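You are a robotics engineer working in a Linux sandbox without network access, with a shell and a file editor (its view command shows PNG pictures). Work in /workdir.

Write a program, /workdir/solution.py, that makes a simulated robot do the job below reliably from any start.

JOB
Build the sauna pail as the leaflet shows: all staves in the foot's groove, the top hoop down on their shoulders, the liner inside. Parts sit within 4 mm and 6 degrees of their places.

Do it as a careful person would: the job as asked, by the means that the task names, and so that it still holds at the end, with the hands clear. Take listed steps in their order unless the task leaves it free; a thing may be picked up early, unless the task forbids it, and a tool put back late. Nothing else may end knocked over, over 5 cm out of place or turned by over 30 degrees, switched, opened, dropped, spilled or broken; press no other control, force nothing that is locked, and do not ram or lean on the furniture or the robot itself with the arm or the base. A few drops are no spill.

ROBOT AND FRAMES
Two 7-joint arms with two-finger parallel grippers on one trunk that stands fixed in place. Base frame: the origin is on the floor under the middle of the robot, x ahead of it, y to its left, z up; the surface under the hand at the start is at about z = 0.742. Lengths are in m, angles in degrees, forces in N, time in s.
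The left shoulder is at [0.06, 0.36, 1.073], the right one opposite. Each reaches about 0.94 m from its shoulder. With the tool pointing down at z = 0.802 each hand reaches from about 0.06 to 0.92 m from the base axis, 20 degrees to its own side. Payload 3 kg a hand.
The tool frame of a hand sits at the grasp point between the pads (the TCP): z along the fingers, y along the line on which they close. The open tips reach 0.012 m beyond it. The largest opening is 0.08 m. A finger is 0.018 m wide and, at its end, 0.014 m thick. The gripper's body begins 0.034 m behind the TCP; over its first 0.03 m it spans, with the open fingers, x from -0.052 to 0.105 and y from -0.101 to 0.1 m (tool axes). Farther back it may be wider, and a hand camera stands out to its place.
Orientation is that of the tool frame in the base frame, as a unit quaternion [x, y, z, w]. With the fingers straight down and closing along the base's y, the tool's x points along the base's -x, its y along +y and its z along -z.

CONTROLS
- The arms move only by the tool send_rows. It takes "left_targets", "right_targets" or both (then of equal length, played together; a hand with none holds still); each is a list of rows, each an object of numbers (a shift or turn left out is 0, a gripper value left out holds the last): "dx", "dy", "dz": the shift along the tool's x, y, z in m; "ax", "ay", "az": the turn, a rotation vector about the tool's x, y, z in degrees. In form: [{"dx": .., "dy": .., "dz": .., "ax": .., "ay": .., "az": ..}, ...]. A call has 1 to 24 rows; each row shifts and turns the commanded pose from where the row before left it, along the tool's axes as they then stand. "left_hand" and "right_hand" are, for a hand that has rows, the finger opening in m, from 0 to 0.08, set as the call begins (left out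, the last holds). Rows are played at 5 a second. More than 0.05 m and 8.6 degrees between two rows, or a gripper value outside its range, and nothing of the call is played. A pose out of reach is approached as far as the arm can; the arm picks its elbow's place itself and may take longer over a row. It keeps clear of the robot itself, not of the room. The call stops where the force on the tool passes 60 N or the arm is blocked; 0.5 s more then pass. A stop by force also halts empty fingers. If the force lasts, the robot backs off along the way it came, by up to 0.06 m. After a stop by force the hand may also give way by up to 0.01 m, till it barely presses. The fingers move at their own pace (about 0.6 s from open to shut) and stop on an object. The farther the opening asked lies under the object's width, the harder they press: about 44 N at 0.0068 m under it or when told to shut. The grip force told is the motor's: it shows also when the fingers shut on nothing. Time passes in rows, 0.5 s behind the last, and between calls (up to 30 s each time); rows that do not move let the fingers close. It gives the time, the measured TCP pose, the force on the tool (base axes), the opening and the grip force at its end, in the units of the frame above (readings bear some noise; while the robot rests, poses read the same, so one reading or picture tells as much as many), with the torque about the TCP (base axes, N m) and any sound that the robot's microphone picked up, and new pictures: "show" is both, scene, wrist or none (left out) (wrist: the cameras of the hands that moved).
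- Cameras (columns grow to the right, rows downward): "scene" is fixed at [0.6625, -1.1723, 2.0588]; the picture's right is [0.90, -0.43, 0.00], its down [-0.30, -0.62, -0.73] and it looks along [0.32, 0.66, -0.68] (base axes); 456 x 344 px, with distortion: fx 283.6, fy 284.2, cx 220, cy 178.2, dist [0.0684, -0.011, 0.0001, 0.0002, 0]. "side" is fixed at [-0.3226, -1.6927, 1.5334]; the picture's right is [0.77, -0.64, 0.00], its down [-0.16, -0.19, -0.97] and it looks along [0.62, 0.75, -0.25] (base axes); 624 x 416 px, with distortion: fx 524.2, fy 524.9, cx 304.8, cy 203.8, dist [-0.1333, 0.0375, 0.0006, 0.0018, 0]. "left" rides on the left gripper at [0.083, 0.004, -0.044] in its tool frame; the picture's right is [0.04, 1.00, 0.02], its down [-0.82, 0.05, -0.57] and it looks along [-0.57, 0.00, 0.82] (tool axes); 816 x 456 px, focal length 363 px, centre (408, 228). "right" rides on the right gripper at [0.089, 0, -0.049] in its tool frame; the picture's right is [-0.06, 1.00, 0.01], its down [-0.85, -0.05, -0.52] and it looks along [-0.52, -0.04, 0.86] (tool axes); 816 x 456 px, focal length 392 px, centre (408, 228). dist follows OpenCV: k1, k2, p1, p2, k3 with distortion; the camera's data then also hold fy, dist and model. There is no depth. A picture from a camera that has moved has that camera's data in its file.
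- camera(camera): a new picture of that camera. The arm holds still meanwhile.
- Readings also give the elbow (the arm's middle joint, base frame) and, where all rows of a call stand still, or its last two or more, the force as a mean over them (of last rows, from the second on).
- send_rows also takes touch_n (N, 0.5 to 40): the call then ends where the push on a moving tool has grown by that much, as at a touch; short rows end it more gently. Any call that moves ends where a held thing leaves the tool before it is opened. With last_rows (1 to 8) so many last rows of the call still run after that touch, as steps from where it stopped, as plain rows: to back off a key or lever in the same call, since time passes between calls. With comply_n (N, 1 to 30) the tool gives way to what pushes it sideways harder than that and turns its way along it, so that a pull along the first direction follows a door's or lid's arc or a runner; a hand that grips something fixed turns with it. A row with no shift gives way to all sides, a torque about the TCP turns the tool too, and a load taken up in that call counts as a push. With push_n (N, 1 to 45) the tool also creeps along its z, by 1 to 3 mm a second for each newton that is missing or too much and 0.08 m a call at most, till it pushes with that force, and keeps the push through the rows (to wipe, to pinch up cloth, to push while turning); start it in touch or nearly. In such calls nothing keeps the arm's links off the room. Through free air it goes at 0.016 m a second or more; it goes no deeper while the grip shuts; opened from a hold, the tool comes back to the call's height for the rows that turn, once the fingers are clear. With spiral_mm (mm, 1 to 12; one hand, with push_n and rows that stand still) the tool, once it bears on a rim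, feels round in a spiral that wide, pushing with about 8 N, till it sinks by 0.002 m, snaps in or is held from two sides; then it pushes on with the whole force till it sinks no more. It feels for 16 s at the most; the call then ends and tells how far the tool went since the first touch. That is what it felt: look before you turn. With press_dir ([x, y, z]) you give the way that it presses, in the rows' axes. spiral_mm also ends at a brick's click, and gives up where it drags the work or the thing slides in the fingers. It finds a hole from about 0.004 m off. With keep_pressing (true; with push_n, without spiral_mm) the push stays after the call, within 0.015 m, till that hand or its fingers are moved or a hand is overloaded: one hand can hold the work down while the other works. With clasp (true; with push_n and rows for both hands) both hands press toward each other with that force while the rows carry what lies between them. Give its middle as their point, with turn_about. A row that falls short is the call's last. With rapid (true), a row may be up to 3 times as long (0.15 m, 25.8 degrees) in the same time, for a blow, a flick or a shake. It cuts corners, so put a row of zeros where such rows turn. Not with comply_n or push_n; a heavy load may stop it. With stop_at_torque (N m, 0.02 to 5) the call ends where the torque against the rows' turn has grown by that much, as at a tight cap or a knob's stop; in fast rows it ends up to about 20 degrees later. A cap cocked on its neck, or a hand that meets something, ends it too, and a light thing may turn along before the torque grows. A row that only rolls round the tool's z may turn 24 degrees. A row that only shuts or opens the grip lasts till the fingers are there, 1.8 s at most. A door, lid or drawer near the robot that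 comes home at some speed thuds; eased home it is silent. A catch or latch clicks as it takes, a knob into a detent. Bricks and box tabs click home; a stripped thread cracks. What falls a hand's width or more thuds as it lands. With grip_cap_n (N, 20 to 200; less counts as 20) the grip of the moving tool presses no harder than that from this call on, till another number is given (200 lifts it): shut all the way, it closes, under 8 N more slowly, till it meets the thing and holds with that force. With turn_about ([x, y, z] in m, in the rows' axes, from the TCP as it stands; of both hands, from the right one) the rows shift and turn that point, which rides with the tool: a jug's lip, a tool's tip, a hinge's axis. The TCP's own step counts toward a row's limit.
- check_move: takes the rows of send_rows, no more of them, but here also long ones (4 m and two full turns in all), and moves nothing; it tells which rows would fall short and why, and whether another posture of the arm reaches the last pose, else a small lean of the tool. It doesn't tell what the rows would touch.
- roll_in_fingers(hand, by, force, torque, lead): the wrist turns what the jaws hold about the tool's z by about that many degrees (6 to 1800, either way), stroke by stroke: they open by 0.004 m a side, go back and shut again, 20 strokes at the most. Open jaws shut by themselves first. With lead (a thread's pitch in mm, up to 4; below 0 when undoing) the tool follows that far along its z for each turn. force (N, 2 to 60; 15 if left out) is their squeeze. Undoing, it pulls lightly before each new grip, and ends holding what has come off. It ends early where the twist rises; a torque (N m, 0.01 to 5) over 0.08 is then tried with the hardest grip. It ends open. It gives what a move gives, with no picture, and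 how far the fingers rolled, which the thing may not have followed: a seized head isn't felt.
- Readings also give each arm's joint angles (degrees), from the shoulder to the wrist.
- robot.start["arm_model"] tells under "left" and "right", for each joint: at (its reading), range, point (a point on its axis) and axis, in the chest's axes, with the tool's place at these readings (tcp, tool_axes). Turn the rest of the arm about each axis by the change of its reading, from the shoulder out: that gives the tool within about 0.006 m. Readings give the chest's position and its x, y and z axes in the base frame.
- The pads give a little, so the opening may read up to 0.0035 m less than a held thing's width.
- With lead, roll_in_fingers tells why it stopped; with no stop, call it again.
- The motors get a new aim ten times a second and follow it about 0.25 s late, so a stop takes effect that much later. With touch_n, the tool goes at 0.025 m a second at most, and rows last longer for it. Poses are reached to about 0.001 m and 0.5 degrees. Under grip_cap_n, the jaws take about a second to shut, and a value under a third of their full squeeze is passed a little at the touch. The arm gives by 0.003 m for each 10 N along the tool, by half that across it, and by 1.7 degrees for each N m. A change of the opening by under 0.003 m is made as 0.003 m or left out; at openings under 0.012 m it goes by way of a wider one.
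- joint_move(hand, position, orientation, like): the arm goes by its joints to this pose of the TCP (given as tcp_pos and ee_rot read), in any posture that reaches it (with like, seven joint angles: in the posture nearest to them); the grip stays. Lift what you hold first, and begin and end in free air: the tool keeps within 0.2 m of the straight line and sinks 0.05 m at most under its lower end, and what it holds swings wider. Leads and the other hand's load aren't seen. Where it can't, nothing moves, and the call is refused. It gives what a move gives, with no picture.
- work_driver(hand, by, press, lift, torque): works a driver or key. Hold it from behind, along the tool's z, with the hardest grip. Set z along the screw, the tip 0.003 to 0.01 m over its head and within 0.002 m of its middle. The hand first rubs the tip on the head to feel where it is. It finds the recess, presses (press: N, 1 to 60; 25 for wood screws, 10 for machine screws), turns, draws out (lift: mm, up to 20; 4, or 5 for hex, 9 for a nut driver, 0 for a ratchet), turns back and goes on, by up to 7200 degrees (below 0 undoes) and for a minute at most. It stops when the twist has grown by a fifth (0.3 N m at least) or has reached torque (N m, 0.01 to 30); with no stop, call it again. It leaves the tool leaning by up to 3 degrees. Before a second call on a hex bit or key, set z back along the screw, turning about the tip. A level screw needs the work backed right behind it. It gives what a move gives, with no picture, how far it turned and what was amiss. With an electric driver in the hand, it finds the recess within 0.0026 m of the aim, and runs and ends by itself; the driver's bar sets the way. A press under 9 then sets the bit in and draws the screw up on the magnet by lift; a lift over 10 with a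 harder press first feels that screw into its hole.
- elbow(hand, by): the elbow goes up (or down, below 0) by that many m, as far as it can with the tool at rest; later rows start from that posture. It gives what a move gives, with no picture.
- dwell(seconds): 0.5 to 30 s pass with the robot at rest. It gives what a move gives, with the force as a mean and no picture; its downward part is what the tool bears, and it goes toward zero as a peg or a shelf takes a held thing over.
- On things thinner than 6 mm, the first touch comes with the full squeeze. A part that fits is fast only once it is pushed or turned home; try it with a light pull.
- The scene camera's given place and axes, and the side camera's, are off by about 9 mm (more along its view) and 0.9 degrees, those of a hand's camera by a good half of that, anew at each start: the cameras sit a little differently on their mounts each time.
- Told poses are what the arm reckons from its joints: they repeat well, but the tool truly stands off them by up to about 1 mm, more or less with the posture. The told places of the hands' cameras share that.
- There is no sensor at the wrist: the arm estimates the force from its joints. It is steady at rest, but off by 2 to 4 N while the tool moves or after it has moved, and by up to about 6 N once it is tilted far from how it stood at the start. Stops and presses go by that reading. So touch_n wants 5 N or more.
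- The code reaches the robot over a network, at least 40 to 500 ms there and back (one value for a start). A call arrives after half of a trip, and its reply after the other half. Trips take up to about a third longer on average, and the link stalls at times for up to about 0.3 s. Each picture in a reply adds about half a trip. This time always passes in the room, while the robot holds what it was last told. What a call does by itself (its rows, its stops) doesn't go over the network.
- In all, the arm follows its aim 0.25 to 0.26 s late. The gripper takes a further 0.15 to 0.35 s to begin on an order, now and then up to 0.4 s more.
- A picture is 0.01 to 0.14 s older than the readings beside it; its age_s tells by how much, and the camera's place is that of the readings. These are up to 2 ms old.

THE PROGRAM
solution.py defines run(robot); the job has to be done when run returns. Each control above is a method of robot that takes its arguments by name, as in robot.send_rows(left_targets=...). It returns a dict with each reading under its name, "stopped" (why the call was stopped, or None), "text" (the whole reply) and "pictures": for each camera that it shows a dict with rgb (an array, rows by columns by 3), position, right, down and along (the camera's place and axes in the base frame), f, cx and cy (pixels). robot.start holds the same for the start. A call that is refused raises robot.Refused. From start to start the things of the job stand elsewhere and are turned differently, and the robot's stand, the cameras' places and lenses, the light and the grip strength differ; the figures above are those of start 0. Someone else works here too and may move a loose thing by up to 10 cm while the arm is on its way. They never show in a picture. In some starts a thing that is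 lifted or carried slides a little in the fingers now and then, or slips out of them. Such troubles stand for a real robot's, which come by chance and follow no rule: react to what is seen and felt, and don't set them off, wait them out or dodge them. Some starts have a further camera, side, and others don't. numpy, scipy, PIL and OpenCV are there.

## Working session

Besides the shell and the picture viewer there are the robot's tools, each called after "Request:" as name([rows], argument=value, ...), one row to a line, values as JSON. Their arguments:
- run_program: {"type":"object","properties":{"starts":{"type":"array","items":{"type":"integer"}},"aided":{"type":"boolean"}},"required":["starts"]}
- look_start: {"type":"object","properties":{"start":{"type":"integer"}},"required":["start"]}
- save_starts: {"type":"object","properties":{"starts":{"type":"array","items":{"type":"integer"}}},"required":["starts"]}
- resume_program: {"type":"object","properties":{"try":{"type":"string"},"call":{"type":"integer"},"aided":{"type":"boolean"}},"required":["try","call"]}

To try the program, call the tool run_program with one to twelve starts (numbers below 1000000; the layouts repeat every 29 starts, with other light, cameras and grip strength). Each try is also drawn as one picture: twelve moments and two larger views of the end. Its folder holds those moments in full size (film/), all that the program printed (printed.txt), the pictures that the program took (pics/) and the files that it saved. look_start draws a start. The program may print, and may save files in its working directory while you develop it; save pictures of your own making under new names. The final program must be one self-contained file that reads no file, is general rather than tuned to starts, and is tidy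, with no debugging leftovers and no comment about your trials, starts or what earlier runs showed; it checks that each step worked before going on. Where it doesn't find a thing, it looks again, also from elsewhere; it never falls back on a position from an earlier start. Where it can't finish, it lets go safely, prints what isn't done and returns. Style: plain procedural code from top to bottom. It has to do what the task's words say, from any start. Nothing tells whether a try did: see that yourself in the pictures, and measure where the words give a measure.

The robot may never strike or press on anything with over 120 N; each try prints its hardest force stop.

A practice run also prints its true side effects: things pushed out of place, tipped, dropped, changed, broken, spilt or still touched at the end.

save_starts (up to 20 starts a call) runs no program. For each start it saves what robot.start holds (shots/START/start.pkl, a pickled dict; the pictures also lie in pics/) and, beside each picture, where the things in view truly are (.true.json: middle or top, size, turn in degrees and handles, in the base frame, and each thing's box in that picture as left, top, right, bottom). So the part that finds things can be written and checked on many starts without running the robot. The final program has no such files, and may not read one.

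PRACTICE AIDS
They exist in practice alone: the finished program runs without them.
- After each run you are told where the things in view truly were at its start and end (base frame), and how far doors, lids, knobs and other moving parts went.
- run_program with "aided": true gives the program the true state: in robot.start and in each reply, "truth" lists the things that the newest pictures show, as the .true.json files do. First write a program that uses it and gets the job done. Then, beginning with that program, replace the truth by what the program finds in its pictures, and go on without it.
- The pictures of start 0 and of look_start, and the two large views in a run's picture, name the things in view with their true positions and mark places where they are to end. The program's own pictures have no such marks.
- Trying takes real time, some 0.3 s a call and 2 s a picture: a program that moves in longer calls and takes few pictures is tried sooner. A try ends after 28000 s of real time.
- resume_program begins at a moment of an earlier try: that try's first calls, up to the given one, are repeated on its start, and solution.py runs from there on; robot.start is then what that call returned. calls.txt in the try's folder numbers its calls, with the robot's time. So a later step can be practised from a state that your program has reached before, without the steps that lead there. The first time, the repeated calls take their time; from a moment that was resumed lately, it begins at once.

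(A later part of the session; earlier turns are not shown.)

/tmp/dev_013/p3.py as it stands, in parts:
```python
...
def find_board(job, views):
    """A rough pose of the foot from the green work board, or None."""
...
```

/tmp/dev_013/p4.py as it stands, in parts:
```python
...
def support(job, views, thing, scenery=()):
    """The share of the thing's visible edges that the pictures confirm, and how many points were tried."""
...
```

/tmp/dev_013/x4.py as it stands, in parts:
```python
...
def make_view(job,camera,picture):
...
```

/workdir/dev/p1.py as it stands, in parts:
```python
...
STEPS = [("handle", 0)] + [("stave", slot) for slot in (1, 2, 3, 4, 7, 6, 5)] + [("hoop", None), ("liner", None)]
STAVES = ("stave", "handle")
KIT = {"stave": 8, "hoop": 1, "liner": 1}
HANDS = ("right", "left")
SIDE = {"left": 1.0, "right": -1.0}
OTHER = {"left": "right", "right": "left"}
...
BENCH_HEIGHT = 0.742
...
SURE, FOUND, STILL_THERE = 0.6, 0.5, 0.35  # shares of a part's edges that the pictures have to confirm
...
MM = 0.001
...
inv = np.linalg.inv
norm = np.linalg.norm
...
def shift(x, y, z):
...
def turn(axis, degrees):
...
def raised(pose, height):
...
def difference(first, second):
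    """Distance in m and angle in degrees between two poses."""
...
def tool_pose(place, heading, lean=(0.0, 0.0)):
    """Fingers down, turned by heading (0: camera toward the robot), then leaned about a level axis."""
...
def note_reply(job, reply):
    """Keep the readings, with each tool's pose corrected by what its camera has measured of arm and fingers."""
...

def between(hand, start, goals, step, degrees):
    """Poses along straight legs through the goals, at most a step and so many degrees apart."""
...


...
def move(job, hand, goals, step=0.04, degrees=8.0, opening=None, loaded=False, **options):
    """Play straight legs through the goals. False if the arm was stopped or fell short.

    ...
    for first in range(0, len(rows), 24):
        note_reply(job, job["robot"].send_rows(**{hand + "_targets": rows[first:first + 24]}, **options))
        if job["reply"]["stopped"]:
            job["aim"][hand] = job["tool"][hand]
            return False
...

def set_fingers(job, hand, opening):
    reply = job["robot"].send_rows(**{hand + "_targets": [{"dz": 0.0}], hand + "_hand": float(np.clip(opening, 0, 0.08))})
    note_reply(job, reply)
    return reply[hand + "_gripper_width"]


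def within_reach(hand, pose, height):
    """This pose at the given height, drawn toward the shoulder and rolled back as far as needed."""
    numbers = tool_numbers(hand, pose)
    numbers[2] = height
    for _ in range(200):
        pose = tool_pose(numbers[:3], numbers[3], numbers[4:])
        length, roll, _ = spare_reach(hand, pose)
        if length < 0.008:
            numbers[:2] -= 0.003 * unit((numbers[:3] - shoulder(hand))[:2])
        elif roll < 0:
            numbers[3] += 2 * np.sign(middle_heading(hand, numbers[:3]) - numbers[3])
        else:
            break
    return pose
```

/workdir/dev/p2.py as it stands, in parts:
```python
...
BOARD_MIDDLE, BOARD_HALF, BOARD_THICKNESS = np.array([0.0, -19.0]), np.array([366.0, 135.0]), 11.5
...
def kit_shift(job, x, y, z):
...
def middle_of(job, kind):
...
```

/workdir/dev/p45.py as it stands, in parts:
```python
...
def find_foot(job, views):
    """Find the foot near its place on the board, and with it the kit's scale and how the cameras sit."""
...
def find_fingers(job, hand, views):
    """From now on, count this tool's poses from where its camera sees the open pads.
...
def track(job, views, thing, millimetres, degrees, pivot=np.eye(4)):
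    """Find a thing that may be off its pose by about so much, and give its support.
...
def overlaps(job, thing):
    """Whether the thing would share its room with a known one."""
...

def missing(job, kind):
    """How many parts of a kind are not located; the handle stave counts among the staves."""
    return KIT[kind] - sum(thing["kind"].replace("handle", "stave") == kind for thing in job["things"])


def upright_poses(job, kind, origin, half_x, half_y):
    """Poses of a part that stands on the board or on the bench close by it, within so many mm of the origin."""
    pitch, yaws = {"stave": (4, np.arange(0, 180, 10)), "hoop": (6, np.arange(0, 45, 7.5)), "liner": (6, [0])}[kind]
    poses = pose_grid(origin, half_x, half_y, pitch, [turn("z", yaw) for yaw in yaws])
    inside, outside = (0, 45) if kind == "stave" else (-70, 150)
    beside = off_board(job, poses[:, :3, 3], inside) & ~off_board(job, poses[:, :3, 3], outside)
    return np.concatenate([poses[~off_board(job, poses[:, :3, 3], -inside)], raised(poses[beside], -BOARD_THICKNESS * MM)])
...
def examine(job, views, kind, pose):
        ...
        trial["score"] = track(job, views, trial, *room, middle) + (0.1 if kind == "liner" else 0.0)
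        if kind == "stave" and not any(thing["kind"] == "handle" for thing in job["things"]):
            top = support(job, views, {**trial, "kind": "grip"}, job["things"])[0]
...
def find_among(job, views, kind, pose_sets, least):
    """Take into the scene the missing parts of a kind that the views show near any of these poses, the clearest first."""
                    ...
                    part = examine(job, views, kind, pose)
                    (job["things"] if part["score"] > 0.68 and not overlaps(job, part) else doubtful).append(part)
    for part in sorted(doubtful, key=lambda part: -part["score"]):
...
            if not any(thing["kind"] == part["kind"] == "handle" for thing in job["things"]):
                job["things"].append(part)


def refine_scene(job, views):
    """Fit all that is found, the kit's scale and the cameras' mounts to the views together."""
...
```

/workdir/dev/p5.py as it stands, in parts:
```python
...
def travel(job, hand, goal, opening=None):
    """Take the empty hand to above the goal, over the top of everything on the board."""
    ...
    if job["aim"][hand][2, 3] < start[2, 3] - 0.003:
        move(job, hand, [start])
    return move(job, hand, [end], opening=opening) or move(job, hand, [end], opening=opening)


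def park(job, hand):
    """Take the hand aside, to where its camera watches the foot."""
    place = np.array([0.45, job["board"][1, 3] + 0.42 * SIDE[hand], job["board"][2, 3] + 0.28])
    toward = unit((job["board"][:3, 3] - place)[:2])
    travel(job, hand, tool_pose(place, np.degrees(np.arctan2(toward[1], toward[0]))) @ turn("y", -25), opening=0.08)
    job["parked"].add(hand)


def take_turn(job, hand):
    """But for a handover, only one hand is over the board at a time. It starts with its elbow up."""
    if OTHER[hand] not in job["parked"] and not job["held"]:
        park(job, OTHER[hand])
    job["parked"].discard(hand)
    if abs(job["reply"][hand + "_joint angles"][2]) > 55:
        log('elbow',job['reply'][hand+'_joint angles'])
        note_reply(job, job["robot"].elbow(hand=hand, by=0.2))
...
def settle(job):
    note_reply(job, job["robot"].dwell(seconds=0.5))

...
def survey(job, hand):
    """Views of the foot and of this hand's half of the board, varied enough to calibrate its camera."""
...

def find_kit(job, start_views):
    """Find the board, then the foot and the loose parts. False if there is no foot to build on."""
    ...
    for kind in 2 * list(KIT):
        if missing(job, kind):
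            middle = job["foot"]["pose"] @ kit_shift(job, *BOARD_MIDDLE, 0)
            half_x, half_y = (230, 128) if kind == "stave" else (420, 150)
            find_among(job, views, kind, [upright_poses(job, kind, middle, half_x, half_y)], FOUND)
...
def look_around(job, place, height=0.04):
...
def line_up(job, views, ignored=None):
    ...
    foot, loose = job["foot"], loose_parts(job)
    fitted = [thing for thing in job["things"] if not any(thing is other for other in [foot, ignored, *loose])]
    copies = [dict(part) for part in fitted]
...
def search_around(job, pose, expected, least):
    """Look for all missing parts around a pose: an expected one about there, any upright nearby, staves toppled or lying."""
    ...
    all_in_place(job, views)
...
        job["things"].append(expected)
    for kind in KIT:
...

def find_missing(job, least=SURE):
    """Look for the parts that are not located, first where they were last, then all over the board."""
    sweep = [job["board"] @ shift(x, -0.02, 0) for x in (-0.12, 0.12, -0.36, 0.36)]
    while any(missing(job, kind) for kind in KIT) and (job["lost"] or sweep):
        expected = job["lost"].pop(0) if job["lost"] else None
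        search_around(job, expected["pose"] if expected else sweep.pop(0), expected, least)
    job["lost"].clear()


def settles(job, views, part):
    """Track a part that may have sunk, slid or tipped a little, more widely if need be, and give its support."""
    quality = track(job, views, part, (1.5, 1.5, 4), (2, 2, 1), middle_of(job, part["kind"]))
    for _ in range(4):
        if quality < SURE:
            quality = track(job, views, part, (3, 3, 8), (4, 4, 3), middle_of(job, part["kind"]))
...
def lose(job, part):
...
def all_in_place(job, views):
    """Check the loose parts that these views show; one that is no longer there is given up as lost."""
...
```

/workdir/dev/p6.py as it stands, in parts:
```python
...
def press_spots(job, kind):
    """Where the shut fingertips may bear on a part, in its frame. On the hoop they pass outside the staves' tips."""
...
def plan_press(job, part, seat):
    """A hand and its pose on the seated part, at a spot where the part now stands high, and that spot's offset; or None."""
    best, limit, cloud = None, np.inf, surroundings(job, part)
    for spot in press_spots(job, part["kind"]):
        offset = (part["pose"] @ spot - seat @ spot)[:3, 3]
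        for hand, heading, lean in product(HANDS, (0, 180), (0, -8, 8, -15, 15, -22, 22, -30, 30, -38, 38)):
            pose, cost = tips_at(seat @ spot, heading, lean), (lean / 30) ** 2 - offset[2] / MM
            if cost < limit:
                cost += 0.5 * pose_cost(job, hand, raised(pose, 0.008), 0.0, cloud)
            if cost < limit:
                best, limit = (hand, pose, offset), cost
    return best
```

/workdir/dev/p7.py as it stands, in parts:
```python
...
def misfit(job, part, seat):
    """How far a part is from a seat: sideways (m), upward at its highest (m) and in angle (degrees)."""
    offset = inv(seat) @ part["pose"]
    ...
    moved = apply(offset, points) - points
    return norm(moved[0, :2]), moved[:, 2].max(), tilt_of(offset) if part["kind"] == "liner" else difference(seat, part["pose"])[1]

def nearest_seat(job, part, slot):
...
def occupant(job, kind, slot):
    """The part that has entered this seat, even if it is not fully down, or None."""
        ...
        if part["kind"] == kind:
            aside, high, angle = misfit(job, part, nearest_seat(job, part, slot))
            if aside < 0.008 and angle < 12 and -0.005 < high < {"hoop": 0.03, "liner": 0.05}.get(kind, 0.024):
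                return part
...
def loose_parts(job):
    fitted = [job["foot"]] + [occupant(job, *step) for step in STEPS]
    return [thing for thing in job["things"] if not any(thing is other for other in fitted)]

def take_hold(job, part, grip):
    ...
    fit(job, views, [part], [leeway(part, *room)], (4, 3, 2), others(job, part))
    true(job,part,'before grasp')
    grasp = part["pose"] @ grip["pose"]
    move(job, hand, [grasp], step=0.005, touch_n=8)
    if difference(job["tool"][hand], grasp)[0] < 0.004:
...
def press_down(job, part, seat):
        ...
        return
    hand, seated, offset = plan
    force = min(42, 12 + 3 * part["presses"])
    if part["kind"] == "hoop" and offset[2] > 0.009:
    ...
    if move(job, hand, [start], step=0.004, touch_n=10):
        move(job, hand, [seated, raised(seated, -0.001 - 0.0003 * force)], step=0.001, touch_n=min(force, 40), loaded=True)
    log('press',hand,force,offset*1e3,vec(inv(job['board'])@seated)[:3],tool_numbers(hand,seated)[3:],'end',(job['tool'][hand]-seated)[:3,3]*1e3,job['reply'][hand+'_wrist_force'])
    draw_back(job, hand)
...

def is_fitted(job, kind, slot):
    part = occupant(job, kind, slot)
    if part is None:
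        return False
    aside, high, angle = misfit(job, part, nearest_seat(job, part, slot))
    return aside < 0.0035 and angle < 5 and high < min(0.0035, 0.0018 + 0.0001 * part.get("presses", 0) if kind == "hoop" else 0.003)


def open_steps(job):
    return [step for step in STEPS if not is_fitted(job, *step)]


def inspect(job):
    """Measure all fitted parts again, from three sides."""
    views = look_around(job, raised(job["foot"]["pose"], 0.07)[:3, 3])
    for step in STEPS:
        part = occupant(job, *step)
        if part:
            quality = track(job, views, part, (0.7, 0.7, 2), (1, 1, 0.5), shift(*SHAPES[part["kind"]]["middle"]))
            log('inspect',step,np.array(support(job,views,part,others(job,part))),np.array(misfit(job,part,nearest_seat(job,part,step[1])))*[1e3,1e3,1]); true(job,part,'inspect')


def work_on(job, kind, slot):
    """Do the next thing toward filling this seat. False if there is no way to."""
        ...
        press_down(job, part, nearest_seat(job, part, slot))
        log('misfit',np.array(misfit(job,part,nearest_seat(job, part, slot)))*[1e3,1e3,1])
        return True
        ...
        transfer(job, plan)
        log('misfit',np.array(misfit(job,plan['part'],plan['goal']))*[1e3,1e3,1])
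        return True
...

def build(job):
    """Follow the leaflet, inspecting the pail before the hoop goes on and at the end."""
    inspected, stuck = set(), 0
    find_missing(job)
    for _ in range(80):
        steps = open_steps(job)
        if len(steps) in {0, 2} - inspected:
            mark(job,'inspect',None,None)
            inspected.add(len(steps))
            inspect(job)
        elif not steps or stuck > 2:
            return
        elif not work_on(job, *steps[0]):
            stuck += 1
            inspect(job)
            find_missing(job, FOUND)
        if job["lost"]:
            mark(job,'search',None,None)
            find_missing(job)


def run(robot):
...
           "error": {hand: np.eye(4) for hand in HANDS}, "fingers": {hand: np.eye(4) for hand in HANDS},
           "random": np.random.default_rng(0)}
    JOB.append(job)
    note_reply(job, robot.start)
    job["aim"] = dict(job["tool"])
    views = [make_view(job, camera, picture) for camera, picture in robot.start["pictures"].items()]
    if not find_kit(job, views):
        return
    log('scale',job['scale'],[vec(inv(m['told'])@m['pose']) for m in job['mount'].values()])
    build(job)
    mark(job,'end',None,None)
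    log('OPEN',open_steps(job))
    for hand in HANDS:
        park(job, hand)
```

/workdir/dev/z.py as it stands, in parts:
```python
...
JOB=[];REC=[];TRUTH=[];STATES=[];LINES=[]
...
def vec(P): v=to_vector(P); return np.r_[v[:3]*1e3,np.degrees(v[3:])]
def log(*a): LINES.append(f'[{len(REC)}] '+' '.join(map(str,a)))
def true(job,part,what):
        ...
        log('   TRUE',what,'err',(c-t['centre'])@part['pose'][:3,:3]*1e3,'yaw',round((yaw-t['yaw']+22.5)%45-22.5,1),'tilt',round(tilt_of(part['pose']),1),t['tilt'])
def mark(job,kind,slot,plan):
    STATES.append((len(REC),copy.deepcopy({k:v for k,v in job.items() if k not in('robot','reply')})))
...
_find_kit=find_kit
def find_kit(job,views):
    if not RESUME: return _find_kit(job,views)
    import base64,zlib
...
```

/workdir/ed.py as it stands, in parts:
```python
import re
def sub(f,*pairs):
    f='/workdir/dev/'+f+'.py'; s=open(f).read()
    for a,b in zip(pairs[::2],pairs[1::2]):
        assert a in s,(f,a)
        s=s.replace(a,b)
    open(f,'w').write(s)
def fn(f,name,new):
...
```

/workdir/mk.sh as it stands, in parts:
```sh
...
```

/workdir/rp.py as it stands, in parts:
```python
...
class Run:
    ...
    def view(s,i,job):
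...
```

```bash
cd /workdir && for d in 014_start13 014_start16 014_start7; do echo "## $d"; awk '/===== liner/{p=1} p' runs/$d/log.txt | grep -v -E "views|check|cand" | tail -42 | grep -v -E "inspect .*(stave|handle)" | sed -E 's/  +/ /g' | cut -c1-170 | grep -v "TRUE inspect" ; done; python3 - <<'E'
from rp import *
for d in ['014_start13','014_start16','014_start7']:
    R=Run(d); T=R.truth(R.cams[-3:]); F=[t for t in T if t['kind']=='foot'][0]['t']
    for t in T: print(t['kind'],(np.subtract(t['t']['centre'],F['centre'])*1e3).round(0),t['t']['tilt'],end='; ')
    print()
E
```

```text
## 014_start13
[368] ===== liner None right w 4 cost 1.8 [302. -7. 0.] [ 0.79 -0.45 0.85 -92.62 -0.41 0.22] [ 0.7 -0.14 0.88 86.93 -0.03 0.03]
[374] TRUE before grasp err [ 0.55 0.3 -0.14] yaw -19.6 tilt 0.5 0
[382] TRUE held, predicted err [ 1.17 -1.78 0.61] yaw -18.1 tilt 0.2 1
[382] held 0.72 [ 0.63 0.39 -2.35 -2.19 1.06 0.11] [ 0.67 50. ] [ 0.7 54. ]
[382] TRUE held, seen err [-0.48 0.49 0.82] yaw -18.2 tilt 2.4 1
[387] TRUE held, predicted err [-0.52 0.61 0.15] yaw -18.1 tilt 0.1 1
[387] held 0.7 [-0.09 0. 0.08 -0.24 0.29 0.06] [ 0.69 50. ] [ 0.66 76. ]
[387] TRUE held, seen err [-0.71 0.79 -0.16] yaw -18.2 tilt 0.4 1
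[391] stop r 654.9 stopped in row 10 (right hand): touch [-0.7, -1.9, 1.2] 0.0036 
[391] depth (0, 0) 1.9
[397] rest 0.75 [ 0.72 62.5 ] [ 0.72 45.5 ]
[397] TRUE rest err [-0.87 1. -0.92] yaw -18.2 tilt 0.6 0
[397] misfit [1.38 0.42 0.53]
[397] ===== inspect
[406] inspect ('hoop', None) [ 0.76 329.5 ] [0.85 2.02 0.8 ]
[406] inspect ('liner', None) [ 0.7 203.5] [ 0.87 -0.16 0.28]
[406] ===== end
[406] OPEN []
## 014_start16
[422] SHORT left [-339.48 62.23 204.54 -12.32 -1.85 -150.16] [-44.1, 84.1, 96.5, 95.5, -87.1, 79.3, -208.4] [ 0.36 -4.44]
[428] TRUE before grasp err [ 0.72 0.57 -0.47] yaw 9.5 tilt 0.1 0
[435] TRUE held, predicted err [0.01 5.35 1.82] yaw 10.3 tilt 0.2 2
[435] held 0.71 [ 0.51 0.25 -1.51 -2.52 0.61 0.13] [ 0.71 46.5 ] [0. 0.]
[435] TRUE held, seen err [1.19 2.89 0.92] yaw 10.2 tilt 2.4 2
[440] TRUE held, predicted err [0.65 2.48 1.77] yaw 10.7 tilt 0.2 1
[440] held 0.71 [ 0.12 0.15 0.84 0.03 -0.22 0.09] [ 0.71 47.5 ] [0. 0.]
[440] TRUE held, seen err [0.66 2.39 0.95] yaw 10.6 tilt 0.3 1
[444] stop r 812.4 stopped in row 11 (right hand): touch [1.1, -0.9, -1.5] 0.0022 
[444] depth (0, 0) 0.9
[450] rest 0.82 [ 0.82 71. ] [0. 0.]
[450] TRUE rest err [0.18 2.27 1.12] yaw 10.6 tilt 0.3 0
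[450] misfit [2.5 0.51 0.25]
[450] ===== inspect
[453] elbow [ -34.02 85.4 0. 93.2 -88. 86.3 -208.9 ] [-109.0, -82.3, 77.7, 93.0, 96.4, 94.0, 77.5] hest position: [-0.0, 0.0001, 1.073]
chest axes: [[1.0, 0.0, 0.0], [0.0, 1.0, 0.0], [0.0, 0.0, 1.0]]
[459] elbow [-109.42 -79.1 0. 49.5 81.1 110.8 -53.4 ] [-129.3, -90.9, 54.6, 50.1, 107.3, 121.5, -52.7] hest position: [-0.0, 0.0001, 1.073]
chest axes: [[1.0, 0.0, 0.0], [0.0, 1.0, 0.0], [0.0, 0.0, 1.0]]
[465] elbow [-122.24 -82.6 0. 43.7 106.3 129.1 17.1 ] [-135.6, -91.0, 48.4, 45.4, 130.0, 136.2, 20.6] hest position: [-0.0, 0.0001, 1.073]
chest axes: [[1.0, 0.0, 0.0], [0.0, 1.0, 0.0], [0.0, 0.0, 1.0]]
[469] inspect ('hoop', None) [ 0.85 338. ] [1.51 1.45 0.67]
[469] inspect ('liner', None) [ 0.8 190. ] [2.85 0.2 0.29]
[469] ===== end
[469] OPEN []
## 014_start7
[782] rest 0.87 [ 0.88 101. ] [ 0.81 90. ]
[782] TRUE rest err [0.62 0.7 0.82] yaw -0.2 tilt 1.2 1
[782] misfit [1.03 3.24 1.32]
[782] ===== press
[783] SHORT left [-9.95 4.42 64.25 -0.05 0.01 0.61] [68.5, 83.7, -96.0, 78.4, 91.5, 90.5, 118.7] [ 0.07 59.73]
[784] elbow [ 57.97 83.7 0. 78.4 91.5 90.5 118.7 ] [68.7, 79.9, -91.9, 78.4, 86.9, 87.2, 118.8] tion: [0.0001, 0.0002, 1.073]
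chest axes: [[1.0, 0.0, 0.0], [0.0, 1.0, -0.0001], [0.0, 0.0001, 1.0]]
[787] SHORT left [-0.36 58.93 -0.29 -0.05 1.36 19.37] [68.5, 81.4, -94.1, 78.1, 88.8, 89.2, 118.8] [ 0.07 45.35]
[788] SHORT left [-0.37 58.93 -0.19 -0.05 1.36 19.37] [68.5, 81.4, -94.1, 78.1, 88.8, 89.2, 118.8] [ 0.07 45.35]
[789] SHORT left [ 11.64 60.34 -83. -0.05 1.36 19.37] [68.7, 81.5, -94.0, 78.2, 88.9, 89.0, 118.9] [ 0.08 45.71]
[793] SHORT left [ 13.34 59.97 -97.37 -0.02 1.36 19.35] [68.8, 81.7, -93.6, 78.5, 89.0, 88.6, 118.8] [ 0.08 45.78]
[793] press left 42 [0.19 0.34 3.35] [-56.56 56.6 112.48] [148.41 -4.19 -6.79] end [-31.48 -50.56 105.65] [1.9, 0.1, 2.7]
[796] rest 0.88 [ 0.88 101. ] [ 0.84 89. ]
[796] TRUE rest err [0.55 0.89 0.87] yaw -0.1 tilt 1.2 1
[796] misfit [1.26 3.36 1.37]
[796] ===== press
[797] SHORT left [-9.43 2.82 54.14 0. -0. -0. ] [68.6, 80.7, -94.0, 78.1, 88.1, 89.2, 118.9] [ 0.07 60.05]
[798] elbow [ 53.41 80.7 0. 78.1 88.1 89.2 118.9 ] [68.8, 80.7, -94.0, 78.2, 88.1, 89.2, 119.0] st position: [0.0001, 0.0001, 1.073]
chest axes: [[1.0, 0.0, 0.0], [0.0, 1.0, 0.0], [0.0, 0.0, 1.0]]
[800] SHORT left [-0.4 60.76 -5.08 0. 1.39 19.4 ] [68.8, 80.7, -94.0, 78.2, 88.1, 89.2, 119.0] [ 0.07 45.29]
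[801] SHORT left [-0.4 60.76 -5.08 0. 1.39 19.4 ] [68.8, 80.7, -94.0, 78.2, 88.1, 89.2, 119.0] [ 0.07 45.29]
[802] SHORT left [ 11.25 60.85 -87.79 0. 1.39 19.4 ] [68.8, 80.8, -93.9, 78.2, 88.1, 89.1, 118.9] [ 0.08 45.64]
[806] SHORT left [ 12.14 61.95 -90.37 0.04 1.44 19.39] [69.3, 81.5, -92.5, 79.1, 88.6, 87.5, 118.7] [ 0.08 45.72]
[806] press left 42 [0.22 0.61 3.5 ] [-56.58 56.35 112.48] [148.49 -4.18 -6.8 ] end [-32.6 -51.92 98.69] [1.5, -1.3, 2.5]
[809] rest 0.9 [ 0.88 101. ] [ 0.87 90. ]
[809] TRUE rest err [0.34 0.77 1.03] yaw -0.1 tilt 1.3 1
[809] misfit [1.14 3.57 1.46]
[809] ===== press
[810] SHORT left [-9.78 4.42 63.32 0. -0. -0. ] [69.2, 80.7, -92.9, 78.7, 87.9, 88.0, 119.0] [ 0.07 59.84]
[811] elbow [ 54.19 80.7 0. 78.7 87.9 88. 119. ] [69.4, 80.7, -92.8, 78.7, 87.8, 88.0, 118.6] st position: [0.0001, 0.0001, 1.073]
chest axes: [[1.0, 0.0, 0.0], [0.0, 1.0, 0.0], [0.0, 0.0, 1.0]]
[814] SHORT left [-0.56 65.7 0.56 0. 1.49 19.94] [69.3, 81.8, -94.5, 78.6, 89.2, 89.4, 118.7] [ 0.07 45.2 ]
[815] SHORT left [-0.57 65.7 0.65 0. 1.49 19.94] [69.3, 81.8, -94.5, 78.6, 89.2, 89.4, 118.7] [ 0.07 45.2 ]
[816] SHORT left [ 10.64 65.3 -82.78 0. 1.49 19.94] [69.1, 83.5, -96.2, 78.6, 91.3, 90.8, 118.6] [ 0.08 45.55]
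[820] SHORT left [ 13.28 65.3 -100.05 0.01 1.48 19.92] [69.1, 83.6, -96.0, 78.7, 91.3, 90.5, 118.6] [ 0.08 45.63]
[820] press left 42 [0.15 0.39 3.75] [-56.66 56.24 112.48] [148.55 -4.17 -6.8 ] end [-34.55 -54.92 108.69] [2.6, -0.3, 3.4]
[823] rest 0.89 [ 0.88 102. ] [ 0.85 88.5 ]
[823] TRUE rest err [0.31 0.75 0.85] yaw -0.0 tilt 1.2 1
[823] misfit [1.1 3.21 1.31]
[823] ===== hoop
[823] ===== end
[823] OPEN [('hoop', None)]
handle [64. -4. 73.] 0; stave [-43.  48.  41.] 0; stave [-64.   4.  41.] 0; stave [ -3. -64.  41.] 0; stave [-47. -43.  41.] 0; stave [ 43. -48.  41.] 0; stave [48. 43. 41.] 0; stave [ 3. 64. 41.] 0; hoop [-1.  0. 79.] 1; liner [ 1. -1. 62.] 0; foot [0. 0. 0.] 0; 
handle [66. 11. 76.] 0; stave [-54.  41.  43.] 0; stave [-11.  67.  43.] 0; stave [ 54. -39.  43.] 1; stave [  9. -66.  43.] 1; stave [-41. -53.  43.] 0; stave [39. 55. 43.] 0; stave [-67.  -9.  43.] 0; hoop [-1.  2. 82.] 1; liner [ 1.  3. 64.] 0; foot [0. 0. 0.] 0; 
handle [60. 14. 72.] 2; stave [-62. -14.  41.] 0; stave [-14.  62.  41.] 0; stave [ 14. -62.  41.] 1; stave [ 54. -34.  41.] 1; stave [-54.  34.  41.] 0; stave [33. 54. 41.] 0; stave [-34. -54.  41.] 0; hoop [ 0.  1. 80.] 1; liner [-2.  2. 61.] 0; foot [0. 0. 0.] 0; 
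```

```bash
cd /workdir && cat > /tmp/e.py <<'E'
import sys; sys.path.insert(0,'/workdir')
from ed import *
sub('p1','''def between(hand''','''def command(job, control, **arguments):
    """Call one of the robot's controls. False if it was refused or stopped."""
    try:
        note_reply(job, getattr(job["robot"], control)(**arguments))
    except job["robot"].Refused as refusal:
        log('REFUSED',control,refusal)
        print("The robot refused a call:", refusal)
        return False
    return not job["reply"]["stopped"]


def between(hand''','''        note_reply(job, job["robot"].send_rows(**{hand + "_targets": rows[first:first + 24]}, **options))
        if job["reply"]["stopped"]:
''','''        if not command(job, "send_rows", **{hand + "_targets": rows[first:first + 24]}, **options):
''')
fn('p1','set_fingers','''
def set_fingers(job, hand, opening):
    command(job, "send_rows", **{hand + "_targets": [{"dz": 0.0}], hand + "_hand": float(np.clip(opening, 0, 0.08))})
    return job["reply"][hand + "_gripper_width"]


def raise_elbow(job, hand):
    """The elbow wanders aside where the wrist nears a limit; bring it up again."""
    if 45 < abs(job["reply"][hand + "_joint angles"][2]) < 135:
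        log('elbow',job['reply'][hand+'_joint angles'])
        command(job, "elbow", hand=hand, by=0.2)
        log('elbow',job['reply'][hand+'_joint angles'])
        job["aim"][hand] = job["tool"][hand]


def unwind_shoulder(job, hand):
    """The first and third joints can turn half round against each other, which leaves them near their stops."""
    joints = np.array(job["reply"][hand + "_joint angles"])
    if abs(joints[2]) > 100:
        joints[:3] -= (180 * np.sign(joints[0]), 2 * joints[1], 180 * np.sign(joints[2]))
        command(job, "joint_move", hand=hand, position=job["reply"][hand + "_tcp_pos"],
                orientation=job["reply"][hand + "_ee_rot"], like=joints.tolist())
        log('UNWIND',joints,job['reply'][hand+'_joint angles'])
        job["aim"][hand] = job["tool"][hand]
''')
fn('p5','park','''
def park(job, hand):
    """Take the hand aside, to where its camera watches the foot."""
    place = np.array([0.45, job["board"][1, 3] + 0.42 * SIDE[hand], job["board"][2, 3] + 0.28])
    toward = job["board"][:3, 3] - place
    travel(job, hand, tool_pose(place, np.degrees(np.arctan2(toward[1], toward[0]))) @ turn("y", -25), opening=0.08)
    unwind_shoulder(job, hand)
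    job["parked"].add(hand)
''')
fn('p5','take_turn','''
def take_turn(job, hand):
    """But for a handover, only one hand is over the board at a time."""
    if OTHER[hand] not in job["parked"] and not job["held"]:
        park(job, OTHER[hand])
    job["parked"].discard(hand)
''')
sub('p5','''        move(job, hand, [start])
    return move''','''        move(job, hand, [start])
    raise_elbow(job, hand)
    return move''','''    note_reply(job, job["robot"].dwell(seconds=0.5))''','''    command(job, "dwell", seconds=0.5)''')
fn('p5','find_kit','''
def find_site(job):
    """Find the board and on it the foot, looking from elsewhere if need be. Gives the views that show them, or None."""
    views = [make_view(job, camera, picture) for camera, picture in job["robot"].start["pictures"].items()]
    for aside in (0.0, -0.4, 0.4, 0.0):
        board = find_board(job, views)
        job["board"] = shift(0.75, aside, BENCH_HEIGHT + 0.03) @ turn("z", -90) if board is None else board
        views = [view for hand in HANDS for view in survey(job, hand)]
        job["foot"] = None if board is None else find_foot(job, views)
        if job["foot"]:
            return views
        job["scale"] = 1.0
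        for mount in job["mount"].values():
            mount["pose"] = mount["told"]
    return None


def find_kit(job):
    """Find the foot and the loose parts. False if there is no foot to build on."""
    views = find_site(job)
    if views is None:
        return False
    job["board"] = job["foot"]["pose"]
    job["things"], job["rails"] = [job["foot"]], {"kind": "rails", "pose": job["board"]}
    for kind in 2 * list(KIT):
        if missing(job, kind):
            half_x, half_y = (230, 128) if kind == "stave" else (420, 150)
            poses = upright_poses(job, kind, job["board"] @ kit_shift(job, *BOARD_MIDDLE, 0), half_x, half_y)
            find_among(job, views, kind, [poses], FOUND)
            refine_scene(job, views)
    for hand in HANDS:
        find_fingers(job, hand, [view for view in views if view["camera"] == hand])
    return True
''')
sub('p5','if expected and settles(job, views, expected) > SURE and not overlaps(job, expected):\n        job["things"].append(expected)',
'if expected and settles(job, views, expected) > FOUND:\n        admit(job, expected)')
fn('p5','find_missing','''
def find_missing(job, least=SURE):
    """Look for the parts that are not located, first where parts were last lost, then all over the board."""
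    sweep, tried = [job["board"] @ shift(x, -0.02, 0) for x in (-0.12, 0.12, -0.36, 0.36)], []
    while any(missing(job, kind) for kind in KIT) and sweep:
        untried = [part for part in job["lost"][-4:] if not among(part, tried)]
        if untried:
            tried.append(untried[-1])
            search_around(job, tried[-1]["pose"], dict(tried[-1]), least)
        else:
            search_around(job, sweep.pop(0), None, least)
    if not any(missing(job, kind) for kind in KIT):
        job["lost"].clear()
''')
sub('p5','not any(thing is other for other in [foot, ignored, *loose])','not among(thing, [foot, ignored, *loose])')
sub('p7','not any(thing is other for other in fitted)','not among(thing, fitted)')
fn('p45','others','''
def among(thing, things):
    return any(thing is other for other in things)


def others(job, thing):
    return [other for other in [job["rails"], *job["things"]] if other is not thing]
''')
fn('p45','missing','''
def missing(job, kind):
    """How many parts of a kind are not located; the handle stave also counts among the staves."""
    kinds = STAVES if kind == "stave" else (kind,)
    return KIT.get(kind, 1) - sum(thing["kind"] in kinds for thing in job["things"])


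def admit(job, part):
    if missing(job, part["kind"]) and not overlaps(job, part):
        job["things"].append(part)
''')
sub('p45','''                    (job["things"] if part["score"] > 0.68 and not overlaps(job, part) else doubtful).append(part)
''','''                    if part["score"] > 0.68:
                        admit(job, part)
                    elif part["score"] > least:
                        doubtful.append(part)
''','''        if missing(job, kind) and part["score"] > least and not overlaps(job, part):
            if not any(thing["kind"] == part["kind"] == "handle" for thing in job["things"]):
                job["things"].append(part)
''','''        if missing(job, kind):
            admit(job, part)
''','if kind == "stave" and not any(thing["kind"] == "handle" for thing in job["things"]):','if kind == "stave" and missing(job, "handle"):')
# ---- p7
sub('p7','sideways (m), upward at its highest (m) and in angle (degrees).','the offset of its middle (m), its greatest rise (m) and its angle (degrees).','return norm(moved[0, :2]), moved','return moved[0], moved',
'''            aside, high, angle = misfit(job, part, nearest_seat(job, part, slot))
            if aside < 0.008 and''','''            offset, high, angle = misfit(job, part, nearest_seat(job, part, slot))
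            if norm(offset[:2]) < 0.008 and''',
'''    true(job,part,'before grasp')
    grasp = part["pose"] @ grip["pose"]
''','''    if support(job, views, part, others(job, part))[0] < SURE:
        track(job, views, part, (8, 3, 0.7), (0.3, 0.3, 5))
    log('target',np.array(support(job, views, part, others(job, part)))); true(job,part,'before grasp')
    planned, grasp = grasp, part["pose"] @ grip["pose"]
    if difference(planned, grasp)[0] > 0.003:
        return False
''',
"np.array(misfit(job,part,nearest_seat(job,part,step[1])))*[1e3,1e3,1]","mis(job,part,nearest_seat(job,part,step[1]))",
"np.array(misfit(job,part,nearest_seat(job, part, slot)))*[1e3,1e3,1]","mis(job,part,nearest_seat(job,part,slot))",
"np.array(misfit(job,plan['part'],plan['goal']))*[1e3,1e3,1]","mis(job,plan['part'],plan['goal'])")
fn('p7','is_fitted','''
def is_fitted(job, kind, slot):
    """Whether the seat is filled. A corner that stands a little high is worth a few presses, but not many."""
    part = occupant(job, kind, slot)
    if part is None:
        return False
    offset, high, angle = misfit(job, part, nearest_seat(job, part, slot))
    allowed = (0.0018 if kind == "hoop" else 0.003) + 0.0002 * part.get("presses", 0)
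    return norm(offset) < 0.0035 and angle < 5 and high < allowed
''')
fn('p7','inspect','''
def inspect(job):
    """Measure all fitted parts again, from three sides."""
    views = look_around(job, raised(job["foot"]["pose"], 0.07)[:3, 3])
    all_in_place(job, views)
    for step in STEPS:
        part = occupant(job, *step)
        if part and track(job, views, part, (0.7, 0.7, 2), (1, 1, 0.5), middle_of(job, part["kind"])) < STILL_THERE:
            lose(job, part)
        if part: log('inspect',step,np.array(support(job,views,part,others(job,part))),mis(job,part,nearest_seat(job,part,step[1]))); true(job,part,'inspect')
''')
fn('p7','build','''
def build(job):
    """Follow the leaflet, inspecting the pail before the hoop goes on, before the liner goes in, and at the end."""
    inspected, stuck = set(), 0
    find_missing(job)
    for _ in range(80):
        steps, losses = open_steps(job), len(job["lost"])
        if len(steps) in {0, 1, 2} - inspected:
            mark(job,'inspect',None,None)
            inspected.add(len(steps))
            inspect(job)
        elif not steps or stuck > 2:
            return
        elif not work_on(job, *steps[0]):
            stuck += 1
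            inspect(job)
            find_missing(job, FOUND)
        if len(job["lost"]) > losses:
            mark(job,'search',None,None)
            find_missing(job)
''')
fn('p7','run','''
def run(robot):
    job = {"robot": robot, "tool": {}, "mount": {}, "parked": set(), "scale": 1.0, "failed grips": [], "lost": [], "held": None,
           "error": {hand: np.eye(4) for hand in HANDS}, "fingers": {hand: np.eye(4) for hand in HANDS},
           "random": np.random.default_rng(0)}
    JOB.append(job)
    note_reply(job, robot.start)
    job["aim"] = dict(job["tool"])
    if not find_kit(job):
        print("Nothing is done: the pail's foot was not found.")
        return
    log('scale',job['scale'],[vec(inv(m['told'])@m['pose']) for m in job['mount'].values()])
    build(job)
    mark(job,'end',None,None)
    log('OPEN',open_steps(job))
    for hand in sorted(set(HANDS) - job["parked"]):
        park(job, hand)
    left = [kind if slot is None else f"{kind} in slot {slot}" for kind, slot in open_steps(job)]
    print("Not fitted: " + ", ".join(left) if left else "The pail is built.")
''')
sub('p6','''    for spot in press_spots(job, part["kind"]):
''','''    for index, spot in enumerate(press_spots(job, part["kind"])):
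''','''(lean / 30) ** 2 - offset[2] / MM
''','''(lean / 30) ** 2 - offset[2] / MM
            name = ("press", part["kind"], hand, heading, index)
            cost += 2 * job["failed grips"].count(name)
''','(hand, pose, offset), cost','(hand, pose, offset, name), cost',"and that spot's offset; or None.","that spot's offset and name; or None.")
sub('p7','hand, seated, offset = plan','hand, seated, offset, name = plan','''touch_n=min(force, 40), loaded=True)
''','''touch_n=force, loaded=True)
    else:
        job["failed grips"].append(name)
''','min(42, 12','min(40, 12')
sub('z','def find_kit(job,views):','def find_kit(job):','_find_kit(job,views)','_find_kit(job)','def mark(','def mis(*a): o,h,g=misfit(*a); return np.array([norm(o[:2])*1e3,o[2]*1e3,h*1e3,g]).round(1)\ndef mark(')
E
python3 /tmp/e.py; sh mk.sh; sed -i "s/|pads|/|pads|target .\{1,3\}0\\\\.[7-9]|/" lg.sh; cat lg.sh
```

```text
for d in "$@"; do echo "#### $d"; grep -v -E 'cand|views|TRUE|check|held 0\.[6-9]|stop .* touch|depth \(0, 0\) -?[01]\.|rest 0\.[6-9]|foot|pads|target .{1,3}0\.[7-9]|scale|== press|\] inspect|^chest' runs/$d/log.txt | sed -E 's/  +/ /g; s/\[ /[/g; s/(===== .* cost [0-9.]+ [a-z]* ?\[[^]]*\]).*/\1/' | awk '/misfit/{sub(/^\[[0-9]+\] misfit/," ->"); printf "%s",$0; next} {printf "\n%s",substr($0,1,190)} END{print ""}'; done
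```

Request:
run_program(starts=[2,1,9,12,17,10], aided=true)

```text
start 2: the program ran to its end; ended at 1012 s after 521 calls; force stops 0; side effects: none; picture: runs/016_start2/film.png
truly, at the start (base frame, m): long handle stave middle [0.727, 0.03, 0.832], turned 75.0 degrees; pail stave middle [0.845, -0.298, 0.798], turned -105.0 degrees; pail stave middle [0.754, -0.277, 0.798], turned -106.0 degrees; pail stave middle [0.721, -0.253, 0.798], turned 75.0 degrees; pail stave middle [0.655, -0.249, 0.798], turned 75.0 degrees; pail stave middle [0.837, 0.007, 0.798], turned -111.0 degrees; pail stave middle [0.79, 0.013, 0.798], turned -105.0 degrees; pail stave middle [0.896, -0.02, 0.798], turned -97.0 degrees; copper top hoop middle [0.883, 0.226, 0.752], turned -123.0 degrees; black pail liner middle [0.625, -0.391, 0.796], turned -88.0 degrees
truly, at the end (base frame, m): long handle stave middle [0.872, -0.156, 0.836], turned 76.0 degrees; pail stave middle [0.771, -0.082, 0.802], turned -150.0 degrees; pail stave middle [0.865, -0.105, 0.802], turned 121.0 degrees; pail stave middle [0.823, -0.073, 0.802], turned 166.0 degrees; pail stave middle [0.74, -0.123, 0.802], turned -104.0 degrees; pail stave middle [0.841, -0.198, 0.802], turned 31.0 degrees; pail stave middle [0.789, -0.206, 0.802], turned -14.0 degrees; pail stave middle [0.747, -0.175, 0.802], turned -59.0 degrees; copper top hoop middle [0.807, -0.14, 0.843], turned -104.0 degrees; black pail liner middle [0.805, -0.141, 0.824], turned -90.0 degrees; folded blue t-shirt middle [0.551, -0.801, 0.763], turned -103.0 degrees; folded yellow t-shirt middle [0.562, -0.8, 0.741], turned -106.0 degrees; red t-shirt middle [0.799, -0.676, 0.763], its own corners (two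 of the hem, then the upper outer ends) [[0.721, -0.66, 0.733], [0.793, -0.67, 0.733], [0.822, -0.783, 0.732], [0.765, -0.587, 0.732]], the middle of its top edge [0.874, -0.718, 0.736], 21% lying open
The pail is built.

start 1: the program ran to its end; ended at 795 s after 436 calls; force stops 0; side effects: none; picture: runs/016_start1/film.png
truly, at the start (base frame, m): long handle stave middle [0.803, -0.124, 0.843], turned -81.0 degrees; pail stave middle [0.867, -0.113, 0.809], turned -81.0 degrees; pail stave middle [0.608, 0.152, 0.809], turned -79.0 degrees; pail stave middle [0.738, -0.134, 0.809], turned 99.0 degrees; pail stave middle [0.674, -0.144, 0.809], turned 99.0 degrees; pail stave middle [0.822, 0.17, 0.809], turned 99.0 degrees; pail stave middle [0.693, 0.149, 0.809], turned 99.0 degrees; pail stave middle [0.758, 0.16, 0.809], turned -81.0 degrees; copper top hoop middle [0.644, 0.32, 0.764], turned 29.0 degrees; black pail liner middle [0.824, -0.309, 0.808], turned -98.0 degrees; pail work board middle [0.748, 0.013, 0.758], turned -81.0 degrees; pail foot middle [0.767, 0.016, 0.77], turned -81.0 degrees
truly, at the end (base frame, m): long handle stave middle [0.833, 0.027, 0.847], turned 99.0 degrees; pail stave middle [0.712, 0.055, 0.813], turned -126.0 degrees; pail stave middle [0.727, -0.039, 0.813], turned -36.0 degrees; pail stave middle [0.822, -0.025, 0.813], turned 54.0 degrees; pail stave middle [0.778, -0.051, 0.813], turned 9.0 degrees; pail stave middle [0.756, 0.083, 0.814], turned -171.0 degrees; pail stave middle [0.807, 0.071, 0.814], turned 144.0 degrees; pail stave middle [0.701, 0.005, 0.813], turned -81.0 degrees; copper top hoop middle [0.766, 0.015, 0.853], turned 99.0 degrees; black pail liner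 middle [0.767, 0.017, 0.835], turned -98.0 degrees
The pail is built.

start 9: the program ran to its end; ended at 909 s after 534 calls; force stops 0; side effects: none; picture: runs/016_start9/film.png
truly, at the start (base frame, m): long handle stave middle [0.751, -0.094, 0.836], turned -79.0 degrees; pail stave middle [0.855, -0.068, 0.803], turned 84.0 degrees; pail stave middle [0.816, -0.081, 0.803], turned -79.0 degrees; pail stave middle [0.805, 0.21, 0.803], turned 105.0 degrees; pail stave middle [0.688, -0.114, 0.803], turned -79.0 degrees; pail stave middle [0.632, 0.177, 0.803], turned -79.0 degrees; pail stave middle [0.696, 0.189, 0.803], turned 101.0 degrees; pail stave middle [0.761, 0.202, 0.803], turned -79.0 degrees; copper top hoop middle [0.74, 0.418, 0.757], turned 12.0 degrees; black pail liner middle [0.739, -0.254, 0.801], turned -178.0 degrees; pail foot middle [0.776, 0.058, 0.763], turned -79.0 degrees; pail work board middle [0.756, 0.054, 0.751], turned -79.0 degrees
truly, at the end (base frame, m): long handle stave middle [0.843, 0.07, 0.84], turned 101.0 degrees; pail stave middle [0.718, 0.096, 0.807], turned -124.0 degrees; pail stave middle [0.763, 0.125, 0.807], turned -169.0 degrees; pail stave middle [0.814, 0.114, 0.807], turned 146.0 degrees; pail stave middle [0.789, -0.01, 0.807], turned 11.0 degrees; pail stave middle [0.737, 0.001, 0.807], turned -34.0 degrees; pail stave middle [0.832, 0.019, 0.807], turned 56.0 degrees; pail stave middle [0.708, 0.044, 0.807], turned -79.0 degrees; copper top hoop middle [0.776, 0.058, 0.847], turned 11.0 degrees; black pail liner middle [0.775, 0.058, 0.829], turned -179.0 degrees
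The pail is built.

start 12: the program ran to its end; ended at 750 s after 425 calls; force stops 0; side effects: none; picture: runs/016_start12/film.png
truly, at the start (base frame, m): long handle stave middle [0.698, -0.076, 0.831], turned 89.0 degrees; pail stave middle [0.857, -0.348, 0.799], turned -99.0 degrees; pail stave middle [0.795, -0.352, 0.799], turned -85.0 degrees; pail stave middle [0.735, -0.334, 0.799], turned 92.0 degrees; pail stave middle [0.693, -0.318, 0.799], turned 85.0 degrees; pail stave middle [0.861, -0.07, 0.799], turned -105.0 degrees; pail stave middle [0.738, -0.089, 0.799], turned 106.0 degrees; pail stave middle [0.822, -0.079, 0.799], turned -92.0 degrees; copper top hoop middle [0.707, 0.122, 0.753], turned 49.0 degrees; black pail liner middle [0.885, -0.501, 0.797], turned -3.0 degrees; pail foot middle [0.806, -0.214, 0.761], turned -91.0 degrees; pail work board middle [0.788, -0.213, 0.75], turned -91.0 degrees
truly, at the end (base frame, m): long handle stave middle [0.868, -0.216, 0.834], turned 89.0 degrees; pail stave middle [0.852, -0.169, 0.803], turned 134.0 degrees; pail stave middle [0.804, -0.279, 0.803], turned -1.0 degrees; pail stave middle [0.76, -0.259, 0.803], turned -47.0 degrees; pail stave middle [0.742, -0.214, 0.803], turned -91.0 degrees; pail stave middle [0.762, -0.168, 0.803], turned -136.0 degrees; pail stave middle [0.85, -0.261, 0.803], turned 44.0 degrees; pail stave middle [0.807, -0.15, 0.803], turned 179.0 degrees; copper top hoop middle [0.805, -0.214, 0.84], turned 45.0 degrees; black pail liner middle [0.806, -0.216, 0.823], turned -35.0 degrees
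The pail is built.

start 17: the program ran to its end; ended at 804 s after 471 calls; force stops 0; side effects: none; picture: runs/016_start17/film.png
truly, at the start (base frame, m): long handle stave middle [0.697, -0.255, 0.832], turned -81.0 degrees; pail stave middle [0.845, 0.058, 0.798], turned -81.0 degrees; pail stave middle [0.825, -0.234, 0.798], turned 100.0 degrees; pail stave middle [0.737, -0.24, 0.798], turned 86.0 degrees; pail stave middle [0.652, 0.027, 0.798], turned 99.0 degrees; pail stave middle [0.89, -0.224, 0.798], turned 99.0 degrees; pail stave middle [0.716, 0.038, 0.798], turned 99.0 degrees; pail stave middle [0.779, 0.057, 0.798], turned -81.0 degrees; copper top hoop middle [0.758, 0.27, 0.753], turned -158.0 degrees; black pail liner middle [0.88, -0.364, 0.796], turned -20.0 degrees
truly, at the end (base frame, m): long handle stave middle [0.856, -0.085, 0.836], turned 99.0 degrees; pail stave middle [0.735, -0.055, 0.802], turned -126.0 degrees; pail stave middle [0.723, -0.106, 0.802], turned -81.0 degrees; pail stave middle [0.845, -0.136, 0.802], turned 54.0 degrees; pail stave middle [0.801, -0.162, 0.802], turned 9.0 degrees; pail stave middle [0.78, -0.028, 0.802], turned -171.0 degrees; pail stave middle [0.75, -0.15, 0.802], turned -36.0 degrees; pail stave middle [0.83, -0.04, 0.802], turned 144.0 degrees; copper top hoop middle [0.791, -0.095, 0.842], turned 54.0 degrees; black pail liner middle [0.79, -0.095, 0.824], turned -51.0 degrees
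The pail is built.

start 10: the program ran to its end; ended at 599 s after 356 calls; force stops 0; side effects: none; picture: runs/016_start10/film.png
truly, at the start (base frame, m): long handle stave middle [0.629, -0.467, 0.828], turned -103.0 degrees; pail stave middle [0.753, -0.503, 0.795], turned 81.0 degrees; pail stave middle [0.712, -0.491, 0.795], turned -104.0 degrees; pail stave middle [0.84, -0.233, 0.795], turned 76.0 degrees; pail stave middle [0.567, -0.447, 0.795], turned 67.0 degrees; pail stave middle [0.653, -0.187, 0.795], turned 76.0 degrees; pail stave middle [0.716, -0.202, 0.795], turned 76.0 degrees; pail stave middle [0.778, -0.217, 0.795], turned 76.0 degrees; copper top hoop middle [0.837, -0.006, 0.751], turned 6.0 degrees; black pail liner middle [0.668, -0.641, 0.793], turned -18.0 degrees
truly, at the end (base frame, m): long handle stave middle [0.798, -0.367, 0.832], turned 76.0 degrees; pail stave middle [0.749, -0.286, 0.799], turned 166.0 degrees; pail stave middle [0.79, -0.316, 0.799], turned 121.0 degrees; pail stave middle [0.698, -0.294, 0.799], turned -149.0 degrees; pail stave middle [0.767, -0.408, 0.799], turned 31.0 degrees; pail stave middle [0.717, -0.416, 0.799], turned -14.0 degrees; pail stave middle [0.676, -0.385, 0.799], turned -59.0 degrees; pail stave middle [0.668, -0.335, 0.799], turned -103.0 degrees; copper top hoop middle [0.732, -0.35, 0.838], turned -14.0 degrees; black pail liner middle [0.733, -0.352, 0.821], turned 71.0 degrees; folded blue t-shirt middle [0.49, -1.018, 0.761], turned -102.0 degrees; folded yellow t-shirt middle [0.501, -1.016, 0.74], turned -105.0 degrees; red t-shirt middle [0.736, -0.888, 0.762], its own corners (two of the hem, then the upper outer ends) [[0.658, -0.874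, 0.732], [0.73, -0.882, 0.732], [0.76, -0.995, 0.731], [0.7, -0.8, 0.731]], the middle of its top edge [0.812, -0.929, 0.735], 21% lying open
The pail is built.
```

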